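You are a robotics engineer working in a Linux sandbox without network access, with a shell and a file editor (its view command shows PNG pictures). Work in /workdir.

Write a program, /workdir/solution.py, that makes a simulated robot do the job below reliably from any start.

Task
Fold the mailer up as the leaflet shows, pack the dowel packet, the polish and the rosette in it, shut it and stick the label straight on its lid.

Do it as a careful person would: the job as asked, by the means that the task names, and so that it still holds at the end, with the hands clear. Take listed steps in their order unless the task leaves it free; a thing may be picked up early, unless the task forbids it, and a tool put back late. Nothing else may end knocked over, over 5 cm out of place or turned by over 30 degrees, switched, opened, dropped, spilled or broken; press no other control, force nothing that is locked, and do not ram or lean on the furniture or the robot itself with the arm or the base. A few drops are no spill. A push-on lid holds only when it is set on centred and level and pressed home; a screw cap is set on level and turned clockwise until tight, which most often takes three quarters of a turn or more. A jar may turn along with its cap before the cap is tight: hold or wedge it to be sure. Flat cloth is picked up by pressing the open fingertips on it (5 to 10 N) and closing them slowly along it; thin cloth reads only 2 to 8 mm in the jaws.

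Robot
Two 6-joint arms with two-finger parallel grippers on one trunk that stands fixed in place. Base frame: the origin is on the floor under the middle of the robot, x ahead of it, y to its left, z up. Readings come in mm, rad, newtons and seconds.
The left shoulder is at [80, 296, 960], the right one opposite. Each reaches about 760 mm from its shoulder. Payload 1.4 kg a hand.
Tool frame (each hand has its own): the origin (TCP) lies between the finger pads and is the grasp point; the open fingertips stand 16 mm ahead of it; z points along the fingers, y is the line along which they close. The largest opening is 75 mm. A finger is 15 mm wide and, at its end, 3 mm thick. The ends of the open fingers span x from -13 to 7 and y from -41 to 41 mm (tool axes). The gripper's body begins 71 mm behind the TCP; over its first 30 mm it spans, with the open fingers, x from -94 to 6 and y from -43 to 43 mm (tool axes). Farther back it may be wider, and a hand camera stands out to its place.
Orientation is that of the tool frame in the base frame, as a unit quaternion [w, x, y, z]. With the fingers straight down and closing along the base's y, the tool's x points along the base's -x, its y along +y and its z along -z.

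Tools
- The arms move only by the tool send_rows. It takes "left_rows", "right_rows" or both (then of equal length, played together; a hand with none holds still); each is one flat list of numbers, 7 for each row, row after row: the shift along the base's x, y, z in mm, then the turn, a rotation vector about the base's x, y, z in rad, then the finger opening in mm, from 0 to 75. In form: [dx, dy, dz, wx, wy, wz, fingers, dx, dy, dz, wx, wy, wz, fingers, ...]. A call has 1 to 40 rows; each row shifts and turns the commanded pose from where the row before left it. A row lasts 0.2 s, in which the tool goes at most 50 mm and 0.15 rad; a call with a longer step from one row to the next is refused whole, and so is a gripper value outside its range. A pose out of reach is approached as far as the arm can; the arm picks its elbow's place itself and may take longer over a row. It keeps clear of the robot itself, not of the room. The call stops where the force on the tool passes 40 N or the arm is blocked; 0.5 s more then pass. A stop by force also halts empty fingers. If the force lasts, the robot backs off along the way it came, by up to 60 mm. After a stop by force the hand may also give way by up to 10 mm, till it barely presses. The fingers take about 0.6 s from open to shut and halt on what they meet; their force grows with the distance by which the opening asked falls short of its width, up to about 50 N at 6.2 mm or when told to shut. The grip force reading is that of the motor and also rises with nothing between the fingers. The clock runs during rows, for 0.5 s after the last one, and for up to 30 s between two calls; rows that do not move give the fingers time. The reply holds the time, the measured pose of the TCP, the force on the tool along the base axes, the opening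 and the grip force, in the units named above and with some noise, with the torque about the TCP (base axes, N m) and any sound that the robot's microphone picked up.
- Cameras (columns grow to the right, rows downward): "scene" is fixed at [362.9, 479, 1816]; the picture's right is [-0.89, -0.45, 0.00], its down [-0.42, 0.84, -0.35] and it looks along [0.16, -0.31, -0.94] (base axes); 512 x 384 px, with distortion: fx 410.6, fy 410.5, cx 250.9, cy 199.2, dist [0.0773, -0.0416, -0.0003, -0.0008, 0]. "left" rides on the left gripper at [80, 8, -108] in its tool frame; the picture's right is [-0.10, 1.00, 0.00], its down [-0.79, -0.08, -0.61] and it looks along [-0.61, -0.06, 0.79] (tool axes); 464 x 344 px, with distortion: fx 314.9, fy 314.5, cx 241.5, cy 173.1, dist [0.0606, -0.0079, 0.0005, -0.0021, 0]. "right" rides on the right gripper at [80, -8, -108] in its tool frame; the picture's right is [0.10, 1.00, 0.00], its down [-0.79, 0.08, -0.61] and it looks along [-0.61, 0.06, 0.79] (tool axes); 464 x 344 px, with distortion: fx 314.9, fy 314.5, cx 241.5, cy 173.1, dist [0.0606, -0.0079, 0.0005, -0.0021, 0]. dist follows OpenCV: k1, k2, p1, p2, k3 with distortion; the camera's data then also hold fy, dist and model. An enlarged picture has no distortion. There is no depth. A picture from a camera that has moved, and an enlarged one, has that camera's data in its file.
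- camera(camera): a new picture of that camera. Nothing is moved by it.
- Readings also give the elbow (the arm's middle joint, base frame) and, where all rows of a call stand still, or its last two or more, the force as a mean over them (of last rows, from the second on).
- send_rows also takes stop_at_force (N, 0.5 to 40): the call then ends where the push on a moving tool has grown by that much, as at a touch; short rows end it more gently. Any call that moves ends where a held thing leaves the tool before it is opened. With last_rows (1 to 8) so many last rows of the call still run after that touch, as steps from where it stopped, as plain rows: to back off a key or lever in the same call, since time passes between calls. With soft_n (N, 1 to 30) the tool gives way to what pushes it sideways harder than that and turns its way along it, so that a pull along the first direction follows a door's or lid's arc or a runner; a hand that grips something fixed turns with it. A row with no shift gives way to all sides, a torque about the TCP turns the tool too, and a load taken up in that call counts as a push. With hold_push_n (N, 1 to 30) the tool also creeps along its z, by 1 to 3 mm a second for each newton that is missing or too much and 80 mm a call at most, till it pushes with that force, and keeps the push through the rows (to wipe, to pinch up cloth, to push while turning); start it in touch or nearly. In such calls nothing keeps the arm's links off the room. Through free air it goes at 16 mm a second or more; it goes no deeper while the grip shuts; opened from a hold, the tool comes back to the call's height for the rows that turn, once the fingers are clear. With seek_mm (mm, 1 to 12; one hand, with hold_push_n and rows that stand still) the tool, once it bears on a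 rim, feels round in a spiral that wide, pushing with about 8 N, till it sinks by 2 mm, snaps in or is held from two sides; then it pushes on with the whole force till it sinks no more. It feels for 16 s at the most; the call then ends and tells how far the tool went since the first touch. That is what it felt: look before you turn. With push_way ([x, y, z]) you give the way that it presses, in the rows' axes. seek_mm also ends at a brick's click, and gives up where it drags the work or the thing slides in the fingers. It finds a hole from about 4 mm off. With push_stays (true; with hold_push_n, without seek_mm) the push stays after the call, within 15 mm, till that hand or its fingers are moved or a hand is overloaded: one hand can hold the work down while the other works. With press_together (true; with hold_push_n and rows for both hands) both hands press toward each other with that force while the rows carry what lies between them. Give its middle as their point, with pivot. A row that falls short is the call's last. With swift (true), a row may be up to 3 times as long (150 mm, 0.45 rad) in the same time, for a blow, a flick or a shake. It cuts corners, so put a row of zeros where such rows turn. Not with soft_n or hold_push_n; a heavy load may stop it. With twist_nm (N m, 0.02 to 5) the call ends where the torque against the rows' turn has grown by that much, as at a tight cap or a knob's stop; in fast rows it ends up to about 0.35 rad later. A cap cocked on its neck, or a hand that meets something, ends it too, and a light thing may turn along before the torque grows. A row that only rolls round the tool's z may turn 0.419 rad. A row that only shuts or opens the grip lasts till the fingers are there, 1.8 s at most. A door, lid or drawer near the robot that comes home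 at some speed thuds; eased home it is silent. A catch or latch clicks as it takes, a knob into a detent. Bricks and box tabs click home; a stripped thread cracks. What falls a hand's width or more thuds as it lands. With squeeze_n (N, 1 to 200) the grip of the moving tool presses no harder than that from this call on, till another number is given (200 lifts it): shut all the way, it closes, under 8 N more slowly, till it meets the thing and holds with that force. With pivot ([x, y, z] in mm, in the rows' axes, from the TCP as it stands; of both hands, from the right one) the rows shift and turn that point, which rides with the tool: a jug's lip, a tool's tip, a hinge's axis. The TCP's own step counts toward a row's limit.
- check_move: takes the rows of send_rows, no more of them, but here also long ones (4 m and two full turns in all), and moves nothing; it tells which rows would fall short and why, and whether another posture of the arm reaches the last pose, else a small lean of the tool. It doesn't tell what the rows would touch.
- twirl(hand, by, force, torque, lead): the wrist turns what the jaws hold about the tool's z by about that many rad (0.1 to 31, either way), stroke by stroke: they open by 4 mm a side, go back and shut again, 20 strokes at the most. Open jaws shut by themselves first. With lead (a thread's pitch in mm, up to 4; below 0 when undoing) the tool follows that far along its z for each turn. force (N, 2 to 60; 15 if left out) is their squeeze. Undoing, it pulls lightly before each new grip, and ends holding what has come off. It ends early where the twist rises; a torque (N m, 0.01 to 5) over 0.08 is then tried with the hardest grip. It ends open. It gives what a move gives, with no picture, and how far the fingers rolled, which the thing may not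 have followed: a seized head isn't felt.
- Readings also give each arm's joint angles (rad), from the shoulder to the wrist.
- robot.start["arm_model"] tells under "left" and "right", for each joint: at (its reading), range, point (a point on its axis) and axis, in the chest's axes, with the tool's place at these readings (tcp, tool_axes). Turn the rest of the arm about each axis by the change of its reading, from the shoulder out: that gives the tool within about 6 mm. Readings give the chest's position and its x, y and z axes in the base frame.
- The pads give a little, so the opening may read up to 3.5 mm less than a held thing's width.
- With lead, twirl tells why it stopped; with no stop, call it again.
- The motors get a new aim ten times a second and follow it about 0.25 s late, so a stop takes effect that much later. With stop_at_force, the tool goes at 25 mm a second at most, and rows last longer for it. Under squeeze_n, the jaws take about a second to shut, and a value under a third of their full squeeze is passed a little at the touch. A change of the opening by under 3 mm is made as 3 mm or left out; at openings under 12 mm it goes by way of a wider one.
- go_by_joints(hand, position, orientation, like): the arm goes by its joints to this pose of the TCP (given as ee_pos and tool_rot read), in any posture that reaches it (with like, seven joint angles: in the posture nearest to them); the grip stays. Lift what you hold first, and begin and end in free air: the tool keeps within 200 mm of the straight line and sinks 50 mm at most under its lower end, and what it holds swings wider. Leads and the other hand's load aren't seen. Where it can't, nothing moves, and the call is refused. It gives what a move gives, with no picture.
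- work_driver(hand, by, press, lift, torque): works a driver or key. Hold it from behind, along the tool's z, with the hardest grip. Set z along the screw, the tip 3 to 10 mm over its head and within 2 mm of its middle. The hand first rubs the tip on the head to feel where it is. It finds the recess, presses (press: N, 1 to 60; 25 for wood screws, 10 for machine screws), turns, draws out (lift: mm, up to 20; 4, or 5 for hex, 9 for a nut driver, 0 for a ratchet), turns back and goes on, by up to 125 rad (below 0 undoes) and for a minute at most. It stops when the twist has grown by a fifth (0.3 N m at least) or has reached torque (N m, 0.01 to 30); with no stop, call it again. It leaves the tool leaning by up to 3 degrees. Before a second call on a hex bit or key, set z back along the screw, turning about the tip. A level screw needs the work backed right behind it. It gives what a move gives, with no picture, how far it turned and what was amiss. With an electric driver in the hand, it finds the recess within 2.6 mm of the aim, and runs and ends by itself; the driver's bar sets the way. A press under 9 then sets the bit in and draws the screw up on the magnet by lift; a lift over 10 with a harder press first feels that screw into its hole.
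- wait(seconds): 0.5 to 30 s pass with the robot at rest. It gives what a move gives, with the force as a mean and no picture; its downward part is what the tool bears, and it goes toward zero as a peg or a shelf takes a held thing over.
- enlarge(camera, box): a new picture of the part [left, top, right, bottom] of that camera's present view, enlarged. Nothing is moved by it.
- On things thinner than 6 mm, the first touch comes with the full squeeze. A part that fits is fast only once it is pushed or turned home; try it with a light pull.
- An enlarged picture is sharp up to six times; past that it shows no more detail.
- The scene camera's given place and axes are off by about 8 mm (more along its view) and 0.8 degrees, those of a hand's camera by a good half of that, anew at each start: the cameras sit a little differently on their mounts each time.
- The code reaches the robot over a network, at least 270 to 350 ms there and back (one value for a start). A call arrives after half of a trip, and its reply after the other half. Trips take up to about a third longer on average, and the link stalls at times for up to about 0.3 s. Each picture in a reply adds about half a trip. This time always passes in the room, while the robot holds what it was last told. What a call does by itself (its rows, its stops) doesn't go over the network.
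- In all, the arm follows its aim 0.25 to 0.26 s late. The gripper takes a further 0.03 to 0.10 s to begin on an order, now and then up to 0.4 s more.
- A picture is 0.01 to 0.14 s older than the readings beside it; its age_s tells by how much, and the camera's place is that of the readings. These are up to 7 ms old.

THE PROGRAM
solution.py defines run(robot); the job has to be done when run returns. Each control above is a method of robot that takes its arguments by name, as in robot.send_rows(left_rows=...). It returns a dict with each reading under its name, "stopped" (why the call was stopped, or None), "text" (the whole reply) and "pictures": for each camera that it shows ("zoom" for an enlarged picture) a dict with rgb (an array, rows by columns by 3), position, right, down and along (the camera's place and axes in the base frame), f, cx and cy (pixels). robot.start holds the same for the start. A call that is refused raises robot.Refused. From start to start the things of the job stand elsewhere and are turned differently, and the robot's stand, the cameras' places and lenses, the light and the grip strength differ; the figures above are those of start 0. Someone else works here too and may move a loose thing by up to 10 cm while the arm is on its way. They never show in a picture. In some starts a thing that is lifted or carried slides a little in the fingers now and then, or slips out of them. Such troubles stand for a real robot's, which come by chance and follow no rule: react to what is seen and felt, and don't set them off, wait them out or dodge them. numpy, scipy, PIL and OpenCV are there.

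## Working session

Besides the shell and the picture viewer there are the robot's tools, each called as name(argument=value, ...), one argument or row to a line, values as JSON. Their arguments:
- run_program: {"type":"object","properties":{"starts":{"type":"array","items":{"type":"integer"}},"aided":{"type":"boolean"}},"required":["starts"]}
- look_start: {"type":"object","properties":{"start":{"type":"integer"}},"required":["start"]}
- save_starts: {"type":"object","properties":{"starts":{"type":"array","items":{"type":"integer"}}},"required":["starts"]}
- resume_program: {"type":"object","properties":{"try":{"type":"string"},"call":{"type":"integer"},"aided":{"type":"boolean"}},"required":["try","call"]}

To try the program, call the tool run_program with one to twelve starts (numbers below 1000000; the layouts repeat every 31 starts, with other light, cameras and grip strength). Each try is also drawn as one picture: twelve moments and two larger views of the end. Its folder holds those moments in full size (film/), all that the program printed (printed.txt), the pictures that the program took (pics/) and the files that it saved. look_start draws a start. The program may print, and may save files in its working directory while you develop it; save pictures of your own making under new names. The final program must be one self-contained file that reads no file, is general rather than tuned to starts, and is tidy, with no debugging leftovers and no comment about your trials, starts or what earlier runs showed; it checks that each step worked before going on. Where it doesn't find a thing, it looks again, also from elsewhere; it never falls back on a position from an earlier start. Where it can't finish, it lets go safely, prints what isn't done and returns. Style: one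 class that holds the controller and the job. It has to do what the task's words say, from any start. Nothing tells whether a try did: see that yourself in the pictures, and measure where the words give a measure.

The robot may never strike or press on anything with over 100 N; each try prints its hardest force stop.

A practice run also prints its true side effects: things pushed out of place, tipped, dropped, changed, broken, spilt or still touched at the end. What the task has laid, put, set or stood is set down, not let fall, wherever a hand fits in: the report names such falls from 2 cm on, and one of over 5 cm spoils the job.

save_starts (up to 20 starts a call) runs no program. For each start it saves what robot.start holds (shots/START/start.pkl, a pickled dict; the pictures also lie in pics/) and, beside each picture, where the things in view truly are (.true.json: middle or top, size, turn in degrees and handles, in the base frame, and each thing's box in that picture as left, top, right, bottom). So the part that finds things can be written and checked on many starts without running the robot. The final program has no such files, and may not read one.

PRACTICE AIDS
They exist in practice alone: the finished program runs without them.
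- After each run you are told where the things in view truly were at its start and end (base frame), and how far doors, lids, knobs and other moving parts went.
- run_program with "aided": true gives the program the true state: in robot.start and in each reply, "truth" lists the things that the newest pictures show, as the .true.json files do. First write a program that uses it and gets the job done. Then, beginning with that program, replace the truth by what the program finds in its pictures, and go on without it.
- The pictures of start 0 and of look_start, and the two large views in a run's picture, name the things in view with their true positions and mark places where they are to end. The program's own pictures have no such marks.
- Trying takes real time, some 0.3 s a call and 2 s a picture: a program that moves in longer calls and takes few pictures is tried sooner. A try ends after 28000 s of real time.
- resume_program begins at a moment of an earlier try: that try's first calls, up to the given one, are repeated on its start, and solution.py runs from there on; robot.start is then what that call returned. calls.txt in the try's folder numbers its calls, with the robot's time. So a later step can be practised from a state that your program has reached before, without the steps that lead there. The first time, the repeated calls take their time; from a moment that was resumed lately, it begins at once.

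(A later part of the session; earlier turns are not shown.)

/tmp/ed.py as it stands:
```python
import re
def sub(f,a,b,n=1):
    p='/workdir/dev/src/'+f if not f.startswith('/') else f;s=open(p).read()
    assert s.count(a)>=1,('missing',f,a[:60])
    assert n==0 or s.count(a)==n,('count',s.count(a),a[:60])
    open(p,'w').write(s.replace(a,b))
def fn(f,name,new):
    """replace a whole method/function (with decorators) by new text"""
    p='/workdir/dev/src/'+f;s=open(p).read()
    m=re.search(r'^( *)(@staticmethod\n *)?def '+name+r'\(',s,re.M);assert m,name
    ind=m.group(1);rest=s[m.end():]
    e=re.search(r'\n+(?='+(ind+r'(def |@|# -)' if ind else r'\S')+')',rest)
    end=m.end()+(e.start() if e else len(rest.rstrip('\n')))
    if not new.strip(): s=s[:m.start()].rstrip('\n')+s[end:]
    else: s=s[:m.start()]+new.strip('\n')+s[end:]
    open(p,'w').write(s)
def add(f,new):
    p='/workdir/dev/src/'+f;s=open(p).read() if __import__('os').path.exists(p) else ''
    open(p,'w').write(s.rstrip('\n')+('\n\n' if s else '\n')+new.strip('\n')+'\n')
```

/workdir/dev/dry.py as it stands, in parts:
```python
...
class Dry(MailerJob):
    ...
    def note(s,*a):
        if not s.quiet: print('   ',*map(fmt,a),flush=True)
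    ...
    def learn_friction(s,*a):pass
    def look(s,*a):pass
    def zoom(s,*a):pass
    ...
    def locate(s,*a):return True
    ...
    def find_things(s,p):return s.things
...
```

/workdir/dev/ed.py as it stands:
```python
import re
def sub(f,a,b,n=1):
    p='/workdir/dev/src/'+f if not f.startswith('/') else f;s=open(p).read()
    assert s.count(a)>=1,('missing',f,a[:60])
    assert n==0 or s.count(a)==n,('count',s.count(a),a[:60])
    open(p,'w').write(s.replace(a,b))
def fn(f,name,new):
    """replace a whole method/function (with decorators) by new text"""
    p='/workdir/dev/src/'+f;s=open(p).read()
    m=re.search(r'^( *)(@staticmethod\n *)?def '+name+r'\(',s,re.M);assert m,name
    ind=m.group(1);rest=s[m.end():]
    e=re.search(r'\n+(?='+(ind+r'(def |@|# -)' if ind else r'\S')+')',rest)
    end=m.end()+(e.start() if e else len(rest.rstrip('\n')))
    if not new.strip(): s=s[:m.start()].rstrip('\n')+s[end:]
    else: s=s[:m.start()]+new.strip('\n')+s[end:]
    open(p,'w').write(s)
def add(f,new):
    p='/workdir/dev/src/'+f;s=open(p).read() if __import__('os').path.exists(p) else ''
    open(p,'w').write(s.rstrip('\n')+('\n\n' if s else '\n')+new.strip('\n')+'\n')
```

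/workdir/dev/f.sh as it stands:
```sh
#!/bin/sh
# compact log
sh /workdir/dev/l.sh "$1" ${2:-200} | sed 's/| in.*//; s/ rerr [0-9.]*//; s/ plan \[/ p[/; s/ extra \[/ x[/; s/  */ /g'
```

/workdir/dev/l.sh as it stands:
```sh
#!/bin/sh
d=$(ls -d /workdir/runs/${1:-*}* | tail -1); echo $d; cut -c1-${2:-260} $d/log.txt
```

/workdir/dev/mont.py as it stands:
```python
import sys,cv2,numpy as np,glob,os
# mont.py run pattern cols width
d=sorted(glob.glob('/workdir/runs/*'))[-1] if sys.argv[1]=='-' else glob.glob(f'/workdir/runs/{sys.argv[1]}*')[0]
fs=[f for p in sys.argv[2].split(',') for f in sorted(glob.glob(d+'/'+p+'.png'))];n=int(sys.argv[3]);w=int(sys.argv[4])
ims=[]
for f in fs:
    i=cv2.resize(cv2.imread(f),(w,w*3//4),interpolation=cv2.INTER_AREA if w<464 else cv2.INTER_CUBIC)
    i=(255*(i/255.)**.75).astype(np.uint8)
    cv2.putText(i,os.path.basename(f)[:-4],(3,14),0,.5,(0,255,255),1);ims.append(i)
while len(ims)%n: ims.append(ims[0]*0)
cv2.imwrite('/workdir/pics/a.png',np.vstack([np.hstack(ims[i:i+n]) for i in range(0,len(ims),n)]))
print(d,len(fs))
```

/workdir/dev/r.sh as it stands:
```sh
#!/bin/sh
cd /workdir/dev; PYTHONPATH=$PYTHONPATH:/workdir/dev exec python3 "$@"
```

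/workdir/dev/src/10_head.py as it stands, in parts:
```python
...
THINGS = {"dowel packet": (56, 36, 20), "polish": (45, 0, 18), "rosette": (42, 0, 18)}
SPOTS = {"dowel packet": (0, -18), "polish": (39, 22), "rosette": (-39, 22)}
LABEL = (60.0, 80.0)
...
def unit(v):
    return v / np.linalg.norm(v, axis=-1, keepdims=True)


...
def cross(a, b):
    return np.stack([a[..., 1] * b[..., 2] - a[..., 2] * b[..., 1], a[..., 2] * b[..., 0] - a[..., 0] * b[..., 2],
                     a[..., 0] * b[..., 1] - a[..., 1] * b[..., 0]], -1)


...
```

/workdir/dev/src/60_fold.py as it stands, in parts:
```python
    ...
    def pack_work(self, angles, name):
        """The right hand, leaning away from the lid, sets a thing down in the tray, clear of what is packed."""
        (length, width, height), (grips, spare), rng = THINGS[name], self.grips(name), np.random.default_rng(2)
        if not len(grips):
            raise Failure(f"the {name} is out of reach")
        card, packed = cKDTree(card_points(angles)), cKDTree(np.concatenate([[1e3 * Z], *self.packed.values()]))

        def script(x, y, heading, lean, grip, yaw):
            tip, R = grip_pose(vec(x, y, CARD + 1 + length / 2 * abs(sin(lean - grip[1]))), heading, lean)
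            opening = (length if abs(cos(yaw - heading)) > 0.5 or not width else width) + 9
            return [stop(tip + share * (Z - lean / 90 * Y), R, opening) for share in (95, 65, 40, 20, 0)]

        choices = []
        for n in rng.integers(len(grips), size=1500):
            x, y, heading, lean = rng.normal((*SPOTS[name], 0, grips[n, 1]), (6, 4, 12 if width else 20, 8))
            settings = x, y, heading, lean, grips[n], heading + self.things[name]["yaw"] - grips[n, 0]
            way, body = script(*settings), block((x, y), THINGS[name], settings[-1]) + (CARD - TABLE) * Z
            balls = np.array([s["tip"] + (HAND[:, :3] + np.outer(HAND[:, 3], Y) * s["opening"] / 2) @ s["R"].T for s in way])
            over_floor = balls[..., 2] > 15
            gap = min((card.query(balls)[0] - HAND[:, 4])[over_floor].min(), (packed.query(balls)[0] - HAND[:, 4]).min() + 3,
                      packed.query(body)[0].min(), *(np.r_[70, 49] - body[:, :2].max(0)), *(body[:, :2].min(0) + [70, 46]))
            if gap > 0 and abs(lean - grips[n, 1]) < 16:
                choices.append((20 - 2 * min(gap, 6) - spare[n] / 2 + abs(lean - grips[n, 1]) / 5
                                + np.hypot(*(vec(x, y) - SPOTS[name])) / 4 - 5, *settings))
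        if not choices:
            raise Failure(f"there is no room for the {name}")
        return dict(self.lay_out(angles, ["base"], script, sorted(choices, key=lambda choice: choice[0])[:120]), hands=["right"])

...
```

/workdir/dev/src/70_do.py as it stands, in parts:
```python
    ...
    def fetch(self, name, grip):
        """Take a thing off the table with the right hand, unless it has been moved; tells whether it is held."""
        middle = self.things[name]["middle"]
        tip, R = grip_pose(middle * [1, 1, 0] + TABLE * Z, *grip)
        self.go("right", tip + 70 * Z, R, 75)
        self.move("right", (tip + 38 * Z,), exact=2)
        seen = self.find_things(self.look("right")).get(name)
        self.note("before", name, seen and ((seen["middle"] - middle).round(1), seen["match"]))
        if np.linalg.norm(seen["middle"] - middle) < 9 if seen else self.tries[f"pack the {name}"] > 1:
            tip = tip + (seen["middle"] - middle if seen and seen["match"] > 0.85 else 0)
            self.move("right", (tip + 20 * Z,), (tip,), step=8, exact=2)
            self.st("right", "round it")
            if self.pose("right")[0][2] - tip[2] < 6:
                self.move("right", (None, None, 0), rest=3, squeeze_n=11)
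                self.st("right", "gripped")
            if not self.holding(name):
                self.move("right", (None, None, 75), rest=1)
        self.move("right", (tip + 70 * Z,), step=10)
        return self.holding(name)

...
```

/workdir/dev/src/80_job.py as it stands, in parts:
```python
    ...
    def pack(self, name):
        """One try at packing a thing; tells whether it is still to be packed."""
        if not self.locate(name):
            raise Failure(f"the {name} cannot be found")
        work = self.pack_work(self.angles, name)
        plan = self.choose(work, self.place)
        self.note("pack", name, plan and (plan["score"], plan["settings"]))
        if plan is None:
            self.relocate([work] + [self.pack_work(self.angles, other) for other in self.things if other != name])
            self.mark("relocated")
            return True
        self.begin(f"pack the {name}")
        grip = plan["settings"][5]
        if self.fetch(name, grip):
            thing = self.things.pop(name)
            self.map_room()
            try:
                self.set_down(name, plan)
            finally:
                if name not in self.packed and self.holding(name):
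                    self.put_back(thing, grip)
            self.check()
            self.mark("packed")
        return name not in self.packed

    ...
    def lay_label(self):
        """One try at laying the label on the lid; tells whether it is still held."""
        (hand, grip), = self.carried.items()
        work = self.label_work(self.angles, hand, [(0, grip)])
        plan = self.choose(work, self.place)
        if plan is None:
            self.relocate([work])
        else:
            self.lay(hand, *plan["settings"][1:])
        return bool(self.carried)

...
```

```bash
cd /workdir/dev; ls ../runs | tail -3; sh f.sh 075 230 | sed 's/np.float64//g' | tail -90
```

```text
073_start20
074_start20
075_start20
/workdir/runs/075_start20
[886] fold roll the right outer wall 4.6
[886] plan right (4.5, -12, 0, -35, 1) 4.6 [-89.7, -28.0, 40.0] [0.0, 0.5, -0.9] [-1.0, 0.0, 0.0] 26.0 0.0
[888] refine left [0.1, -1.1, -2.5] 101.2 191
[891] hold l tipM [-89.2, -28.3, 40.0] err [0.5, -0.3, 0.0] F [-0.1, -2.0, 0.8] g 9.3
[894] refine right [-0.7, -1.5, 0.7] 88.9 210
[896] [25] p[ 0. -0. -0.1] x[0. 0. 0.] r tipM [106.1, -13.0, 37.4] err [0.4, -1.0, -1.6] F [1.2, 0.5, 1.1] g 74.1
[897] [41] p[-0.2 0. 0.3] x[ 0.2 -0. 0.3] r tipM [99.5, -11.3, 48.2] err [0.8, 0.7, -3.9] F [0.4, 0.5, -1.9] g 74.1
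[898] [57] p[-0.7 0. 0.5] x[ 1.5 -0.7 1.7] r tipM [93.5, -11.5, 59.9] err [0.5, 0.4, -1.7] F [-0.8, 0.7, -1.0] g 74.1
[899] [73] p[-1.2 0. 0.4] x[ 1.9 -1. 2.1] r tipM [86.4, -12.2, 70.1] err [-0.1, -0.2, 1.9] F [0.6, -0.2, 0.2] g 74.1
[900] [89] p[-1.7 0. 0. ] x[ 1.1 -0.7 1.5] r tipM [74.4, -10.9, 70.7] err [2.8, 1.1, -0.9] F [4.4, 1.2, 0.4] g 74.1
[901] STOPPED stopped in row 5 (right hand): the arm was blocked; the commanded pose is now the measured one
[901] [89] p[-1.7 0. 0. ] x[ 0. -0.4 0.9] r tipM [75.5, -9.5, 70.2] err [0.0, 0.0, 0.0] F [0.6, -0.4, -0.1] g 74.1
[902] [89, 64, 3] p[-2. 0. -0.] x[0. 0. 0.] r tipM [70.9, -10.4, 64.1] err [-3.8, 1.5, 2.2] F [0.5, 0.6, -2.2] g 51.1
[903] [89, 67, 16] p[-2.1 0. -0.4] x[ 1. -0.5 0.7] r tipM [66.1, -12.1, 62.9] err [-5.8, -0.1, 6.7] F [2.8, -0.1, -0.3] g 51.1
[904] [89, 70, 30] p[-1.9 0. -0.9] x[ 1. -0.2 -0.2] r tipM [65.3, -12.1, 54.4] err [-5.4, -0.1, 4.3] F [3.4, 0.3, 0.8] g 51.1
[905] [89, 74, 43] p[-1.4 0. -1.2] x[ 1.2 -0. -0.7] r tipM [67.1, -12.3, 44.1] err [-4.1, -0.3, 5.2] F [2.3, -0.4, 2.6] g 48.4
[906] [89, 77, 57] p[-0.8 0. -1.3] x[ 1.2 0.3 -1.6] r tipM [72.0, -12.9, 30.2] err [-1.8, -0.9, 3.0] F [0.4, -0.5, 3.5] g 42.8
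[907] [89, 80, 70] p[-0.1 0. -1.1] x[ 1. 0.6 -2.3] r tipM [77.5, -12.3, 17.7] err [-0.8, -0.3, 0.0] F [-1.9, -0.5, 2.9] g 33.8
[909] pinched r tipM [83.1, -12.9, 29.6] err [-6.8, -0.9, -1.2] F [0.3, -0.5, 0.1] g 22.3
[910] peek rfe=89 row=88 rwt=97 riw=62 lfe=90 rbe=89 low=90 lwt=90 liw=90 lbe=90 
[912] eased r tipM [83.5, -14.4, 25.9] err [-0.1, 0.6, 2.4] F [0.5, 0.5, 1.7] g 22.6
[913] peek rfe=89 row=88 rwt=96 riw=63 lfe=89 rbe=89 low=90 lwt=88 liw=91 lbe=89 
[915] pinched r tipM [85.3, -13.7, 29.6] err [1.8, 0.7, -1.3] F [2.2, 1.0, -0.5] g 18.9
[916] peek rfe=89 row=88 rwt=85 riw=79 lfe=90 rbe=89 low=90 lwt=89 liw=91 lbe=90 
[918] eased r tipM [84.7, -14.4, 23.8] err [-0.7, 0.0, -2.0] F [-0.0, -0.2, 2.4] g 19.2
[919] peek rfe=89 row=88 rwt=84 riw=81 lfe=89 rbe=89 low=89 lwt=88 liw=92 lbe=89 
[921] pinched r tipM [87.8, -13.6, 28.9] err [3.0, 0.8, 0.2] F [2.4, 1.9, -2.0] g 11.5
[922] peek rfe=89 row=89 rwt=70 riw=109 lfe=89 rbe=89 low=90 lwt=89 liw=91 lbe=89 
[924] TEXT heard: click
[924] eased r tipM [90.9, -15.2, 17.0] err [0.9, -0.1, -4.2] F [0.5, 0.7, 0.8] g 15.5
[925] peek rfe=89 row=89 rwt=80 riw=98 lfe=89 rbe=89 low=89 lwt=87 liw=92 lbe=89 
[930] MARK done t 2699.1
[932] match 1 76.3 252.2 []
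[932] seen [453.3, 129.6, -110.7] fw=88 bw=90 l=11 lfe=89 rfe=89 lbe=89 rbe=89 low=89 row=89 lwt=86 rwt=86 liw=92 riw=92 | true (([456.0, 132.0, 743.0], -110.0), ([452.0, 133.0, 741.0], -110.0)) 0.8
[932] MARK roll the right outer wall t 2705.4
[932] MARK STEP fold up the tray t 2705.4
[933] from above dowel packet (array([ 424.4, -199.3, 749.5]), 102, 0.7934295015858558)
[935] from near dowel packet (array([ 421. , -198.9, 749.5]), 111, 0.8939638376222616) {'name': 'dowel packet', 'centre': [427.0, -198.0, 750.0], 'size': [56.0, 36.0, 20.0], 'yaw': 113.0, 'tilt': 0, 'foot_top_z': [740.0, 760.0]}
[935] pack dowel packet ((-2.502947462957388), ((8.789887079037104), (4.764151731381243), (-13.545395928726492), (7.103984201383067), (37.45035635219786), array([381, 35
[941] before dowel packet (array([ 1.4, -4.1, 0. ]), 0.7969108587519692)
[942] round it r tipM [315.5, 84.3, 8.4] err [-0.5, 0.5, 0.3] F [0.5, 0.4, 0.7] g 75.0
[943] gripped r tipM [316.4, 82.3, 5.2] err [0.4, -1.6, -2.9] F [1.1, -0.1, 2.4] g 35.3
[946] refine right [2.6, -3.7, -3.5] 209.2 323
[954] down r tipM [3.9, -9.0, 15.7] err [-0.4, 1.0, 2.3] F [-3.8, 1.1, -0.1] g 35.3
[955] peek fw=89 row=89 rwt=80 riw=98 lfe=89 rbe=89 bw=89 low=89 liw=91 l=9 
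[960] match 1 78.7 243.7 []
[960] seen [453.4, 137.1, -110.1] fw=89 bw=90 l=12 lfe=89 rfe=89 lbe=89 rbe=89 low=89 row=89 lwt=86 rwt=86 liw=92 riw=92 | true (([456.0, 140.0, 743.0], -109.0), ([452.0, 141.0, 741.0], -109.0)) 0.7
[960] MARK packed t 2789.6
[960] MARK STEP pack the dowel packet t 2789.6
[961] from above polish (array([ 319. , -364.3, 749.5]), 0, 0.926611444233244)
[963] from near polish (array([ 315.9, -364.3, 749.5]), 0, 0.915631439024893) {'name': 'polish', 'centre': [323.0, -365.0, 749.0], 'size': [45.0, 45.0, 18.0], 'yaw': -75.0, 'tilt': 0, 'foot_top_z': [740.0, 758.0]}
[963] pack polish ((-0.3367755952126501), ((11.376844565328035), (37.2071941830821), (17.118238258691353), (-1.058191016476449), (48.422444529412), array([315, 55]), np.
[966] before polish (array([13.3, 10. , 0. ]), 0.705677987924888)
[969] from above polish (array([ 319. , -364.3, 749.5]), 0, 0.926611444233244)
[971] from near polish (array([ 317.1, -364.8, 749.5]), 0, 0.9425361028295206) {'name': 'polish', 'centre': [323.0, -365.0, 749.0], 'size': [45.0, 45.0, 18.0], 'yaw': -75.0, 'tilt': 0, 'foot_top_z': [740.0, 758.0]}
[971] pack polish ((0.24760290698592335), ((10.792466063129462), (37.2071941830821), (17.118238258691353), (-1.058191016476449), (48.422444529412), array([315, 55]), np.
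[974] before polish (array([11.9, 11. , 0. ]), 0.7066657052238114)
[978] from above polish (array([ 318.9, -364. , 749.5]), 0, 0.9236300144059904)
[980] from near polish (array([ 315.6, -364.3, 749.5]), 0, 0.9231832198149577) {'name': 'polish', 'centre': [323.0, -365.0, 749.0], 'size': [45.0, 45.0, 18.0], 'yaw': -75.0, 'tilt': 0, 'foot_top_z': [740.0, 758.0]}
[980] pack polish ((-0.47120456209781736), ((11.511273532213202), (37.2071941830821), (17.118238258691353), (-1.058191016476449), (48.422444529412), array([315, 55]), np
[984] before polish (array([13.3, 10.3, 0. ]), 0.7172940318193755)
[988] from above polish (array([ 318.9, -364.2, 749.5]), 0, 0.9289373495232329)
[990] from near polish (array([ 316.3, -364.8, 749.5]), 0, 0.9370788974269703) {'name': 'polish', 'centre': [323.0, -365.0, 749.0], 'size': [45.0, 45.0, 18.0], 'yaw': -75.0, 'tilt': 0, 'foot_top_z': [740.0, 758.0]}
[990] pack polish ((-0.1118289018594325), ((11.151897871974818), (37.2071941830821), (17.118238258691353), (-1.058191016476449), (48.422444529412), array([315, 55]), np.
[990] Traceback (most recent call last):
 File "/workdir/dev/wrap.py", line 82, in go_on
 s.persist(step);s.mark('STEP '+name)
 ~~~~~~~~~^^^^^^
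 File "/workdir/dev/job.py", line 2417, in persist
 if not step():
 ~~~~^^
 File "/workdir/dev/job.py", line 2337, in pack
 self.begin(f"pack the {name}")
 ~~~~~~~~~~^^^^^^^^^^^^^^^^^^^^
 File "/workdir/dev/wrap.py", line 87, in begin
 if s.tries[name]>getattr(s,'most',9): raise TimeoutError('tries '+name)
 ^^^^^^^^^^^^^^^^^^^^^^^^^^^^^^^^^
TimeoutError: tries pack the polish
```

```bash
cd /workdir/dev; python3 mont.py 075 'p0935r,p0941r,p0946r,p0955s,p0960s,p0963r,p0966r,p0974r' 4 420; sh l.sh 075 600 | grep -n "pack dowel" | sed 's/np.float64//g'
```

```text
/workdir/runs/075_start20 8
40:[935] pack dowel packet ((-2.502947462957388), ((8.789887079037104), (4.764151731381243), (-13.545395928726492), (7.103984201383067), (37.45035635219786), array([381,  35]), (-262.89601579861693)))
```

View /workdir/pics/a.png

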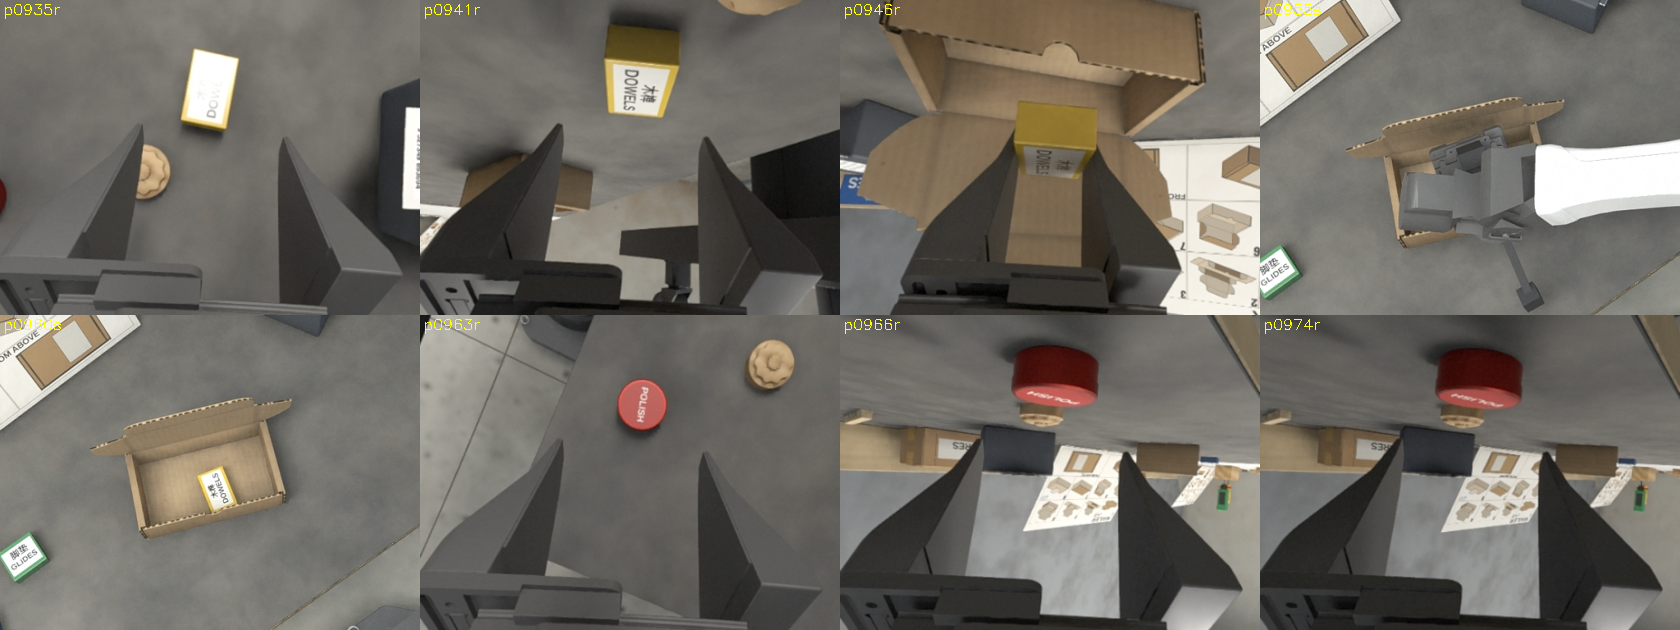

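```bash
cd /workdir/dev; cat > /tmp/e1.py <<'EOF'
from ed import *
sub('70_do.py','''        seen = self.find_things(self.look("right")).get(name)
        self.note("before", name, seen and ((seen["middle"] - middle).round(1), seen["match"]))
        if np.linalg.norm(seen["middle"] - middle) < 9 if seen else self.tries[f"pack the {name}"] > 1:
            tip = tip + (seen["middle"] - middle if seen and seen["match"] > 0.85 else 0)
''','''        pic = self.look("right")
        seen = self.find_things(pic).get(name)
        aside = np.linalg.norm(cross(unit(seen["middle"] - pic["at"]), middle - pic["at"])) if seen else np.inf
        self.note("before", name, aside, seen and ((seen["middle"] - middle).round(1), seen["match"]))
        if aside < 10 or self.tries[f"pack the {name}"] % 3 == 2 and not 16 < aside < np.inf:
''')
sub('10_head.py','''"dowel packet": (0, -18)''','''"dowel packet": (0, -15)''')
sub('60_fold.py','''(6, 4, 12 if width else 20, 8)''','''(6, 5, 12 if width else 20, 8)''')
sub('dry.py'.join(['../','']),'''    def look(s,*a):pass''','''    def look(s,*a):return dict(at=1e3*Z)''')
EOF
./r.sh /tmp/e1.py; sh build.sh; time ./r.sh dry.py 075:960 2>&1 | sed 's/np.float64//g' | cut -c1-200| tail -30
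```

```text
075:960  <futt>Traceback (most recent call last):
  File "/workdir/dev/dry.py", line 58, in <module>
    if ':' in a: r,n=a.split(':');whole(Dry(loadstate(r,int(n)),quiet=False))
                                  ~~~~~^^^^^^^^^^^^^^^^^^^^^^^^^^^^^^^^^^^^^^
  File "/workdir/dev/dry.py", line 48, in whole
    more=step()
  File "/workdir/dev/job.py", line 2331, in pack
    work = self.pack_work(self.angles, name)
  File "/workdir/dev/job.py", line 1816, in pack_work
    (length, width, height), (grips, spare), rng = THINGS[name], self.grips(name), np.random.default_rng(2)
                                                                 ~~~~~~~~~~^^^^^^
  File "/workdir/dev/job.py", line 1804, in grips
    thing, (length, width, _) = self.things[name], THINGS[name]
                                ~~~~~~~~~~~^^^^^^
KeyError: 'dowel packet'
real	0m0.813s
user	0m0.722s
sys	0m0.182s
```

```bash
cd /workdir/dev; cat > /tmp/e1.py <<'EOF'
from ed import *
sub('80_job.py','''        if not self.locate(name):
''','''        if name in self.packed:
            return False
        if not self.locate(name):
''')
sub('80_job.py','''        (hand, grip), = self.carried.items()
''','''        if not self.carried:
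            return False
        (hand, grip), = self.carried.items()
''')
EOF
./r.sh /tmp/e1.py; sh build.sh; time ./r.sh dry.py 075:960 2>&1 | sed 's/np.float64//g' | cut -c1-200| tail -30
```

```text
075:960  <futt> <ptdp>    pack polish ((1.7926842907774265), ((10.978114130682659), (36.27203846804105), (16.30164952202584), (0.6911974338410699), (47.954304316993706), array([210,  40]), (-209.30880
    before polish 0.0 (array([0., 0., 0.]), 0.9328378757928812)
 <ptp>    pack rosette None
    best 60.1 1 40
    target [483.4, 107.1, -95.1] ('left', 3, array([483.40123721, 107.11662479, -95.13574406]))
 @1[483, 107, -95]    pack rosette ((2.527638840032557), ((10.369679107567572), (-41.039071472833726), (19.163533468275286), (1.4512689915033075), (47.74912741944886), array([315,  40]), (-313.5487310
    before rosette 0.0 (array([0., 0., 0.]), 0.9377718297003512)
 <ptr>    fold fold the tuck -1.6
    plan right (8.5, 30, (20, 25), 30, -1) -1.6 [-66.0, 43.8, 94.1] [0.7, 0.1, -0.7] [0.0, -1.0, -0.2] 26.0 0.0
  ftt:r -2    fold fold the left wing -25.3
    fold fold the right wing 8.4
    plan right (3.1666666666666665, 25, (15, 35), 45) 8.4 [-89.7, -28.0, 40.0] [0.0, 0.8, -0.6] [-1.0, 0.0, 0.0] 26.0 0.0
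  ftrw:r 8    fold fold the left wing -25.3
Traceback (most recent call last):
  File "/workdir/dev/dry.py", line 58, in <module>
    if ':' in a: r,n=a.split(':');whole(Dry(loadstate(r,int(n)),quiet=False))
                                  ~~~~~^^^^^^^^^^^^^^^^^^^^^^^^^^^^^^^^^^^^^^
  File "/workdir/dev/dry.py", line 48, in whole
    more=step()
  File "/workdir/dev/job.py", line 2294, in fold_once
    self.relocate(self.outlook(next_folds))
    ~~~~~~~~~~~~~^^^^^^^^^^^^^^^^^^^^^^^^^^
  File "/workdir/dev/job.py", line 2251, in relocate
    places, costs, first_leg = self.routes()
                               ~~~~~~~~~~~^^
  File "/workdir/dev/job.py", line 1511, in routes
    a, b, weight = (np.concatenate(part) for part in zip(*edges))
    ^^^^^^^^^^^^
ValueError: not enough values to unpack (expected 3, got 0)
real	0m13.750s
user	0m13.555s
sys	0m0.282s
```

resume_program(
  try="069_start20",
  call=886,
  aided=true,
)

```text
start 20: the program ran to its end; ended at 3347 s after 278 calls; force stops 0; side effects: none; picture: runs/076_start20/film.png
truly, at the start (base frame, mm): mailer middle [453.0, 93.0, 741.0], turned -108.0 degrees; dowel packet middle [427.0, -198.0, 750.0], turned 113.0 degrees; mailer inside top [456.0, 92.0, 743.0], turned -108.0 degrees; polish middle [323.0, -365.0, 749.0], turned -75.0 degrees; rosette middle [418.0, -281.0, 749.0], turned 3.0 degrees; label middle [587.0, -159.0, 815.0], turned -59.0 degrees; mailer right front ear middle [346.0, 10.0, 741.0], turned to -0.0 degrees (shut 90.0, open 0.0); mailer front wall middle [378.0, 117.0, 741.0], turned to 0.0 degrees (shut 90.0, open 0.0); mailer right outer wall middle [416.0, -21.0, 741.0], turned to -0.0 degrees (shut 90.0, open 0.0); mailer right wall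 top middle [407.0, -49.0, 741.0], turned to -0.0 degrees (shut 90.0, open 0.0); mailer right inner wall middle [398.0, -77.0, 741.0], turned to 0.0 degrees (shut 90.0, open 0.0); mailer left front ear middle [413.0, 224.0, 741.0], turned to -0.0 degrees (shut 90.0, open 0.0); mailer right back ear middle [492.0, -37.0, 741.0], turned to 0.0 degrees (shut 90.0, open 0.0); mailer back wall middle [527.0, 70.0, 741.0], turned to -0.0 degrees (shut 90.0, open 0.0); mailer left outer wall middle [489.0, 208.0, 741.0], turned to -0.0 degrees (shut 90.0, open 0.0); label feeder middle [624.0, -137.0, 777.0], turned -59.0 degrees
truly, at the end (base frame, mm): mailer middle [429.0, 116.0, 741.0], turned -107.0 degrees; dowel packet middle [407.0, 111.0, 753.0], turned -5.0 degrees; mailer inside top [433.0, 115.0, 743.0], turned -107.0 degrees; polish middle [438.0, 68.0, 752.0], turned -131.0 degrees; rosette middle [462.0, 148.0, 752.0], turned -55.0 degrees; label middle [587.0, -159.0, 815.0], turned -59.0 degrees; mailer tuck flap middle [446.0, 111.0, 912.0], turned to 12.0 degrees (shut 90.0, open 0.0); mailer right lid wing middle [438.0, 8.0, 844.0], turned to -0.0 degrees (shut 90.0, open 0.0); mailer lid middle [467.0, 105.0, 843.0], turned to 12.9 degrees (shut 90.0, open 0.0); mailer right wall top middle [403.0, 30.0, 795.0], turned to 80.5 degrees (shut 90.0, open 0.0); mailer right inner wall middle [404.0, 34.0, 770.0], turned to 98.6 degrees (shut 90.0, open 0.0); mailer right outer wall middle [402.0, 27.0, 768.0], turned to 89.5 degrees (shut 90.0, open 0.0); mailer back wall middle [478.0, 102.0, 768.0], turned to 90.6 degrees (shut 90.0, open 0.0); mailer left lid wing middle [495.0, 202.0, 844.0], turned to 0.9 degrees (shut 90.0, open 0.0); mailer front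 wall middle [380.0, 131.0, 768.0], turned to 90.0 degrees (shut 90.0, open 0.0); mailer left wall top middle [455.0, 203.0, 795.0], turned to 88.7 degrees (shut 90.0, open 0.0)
truly, parts that move: mailer right front ear turns from 90 (shut) to 0 (open) degrees: -0 at the start, -0 to 94.2 on the way, 89.4 at the end; mailer front wall turns from 90 (shut) to 0 (open) degrees: 0 at the start, 0 to 90 on the way, 90 at the end; mailer right outer wall turns from 90 (shut) to 0 (open) degrees: -0 at the start, -0 to 90.4 on the way, 89.5 at the end; mailer right wall top turns from 90 (shut) to 0 (open) degrees: -0 at the start, -0 to 98.8 on the way, 80.5 at the end; mailer right inner wall turns from 90 (shut) to 0 (open) degrees: 0 at the start, 0 to 107 on the way, 98.6 at the end; mailer left front ear turns from 90 (shut) to 0 (open) degrees: -0 at the start, -0 to 90 on the way, 89.4 at the end; mailer right back ear turns from 90 (shut) to 0 (open) degrees: 0 at the start, 0 to 90.4 on the way, 89.4 at the end; mailer back wall turns from 90 (shut) to 0 (open) degrees: -0 at the start, -0 to 91.3 on the way, 90.6 at the end
```

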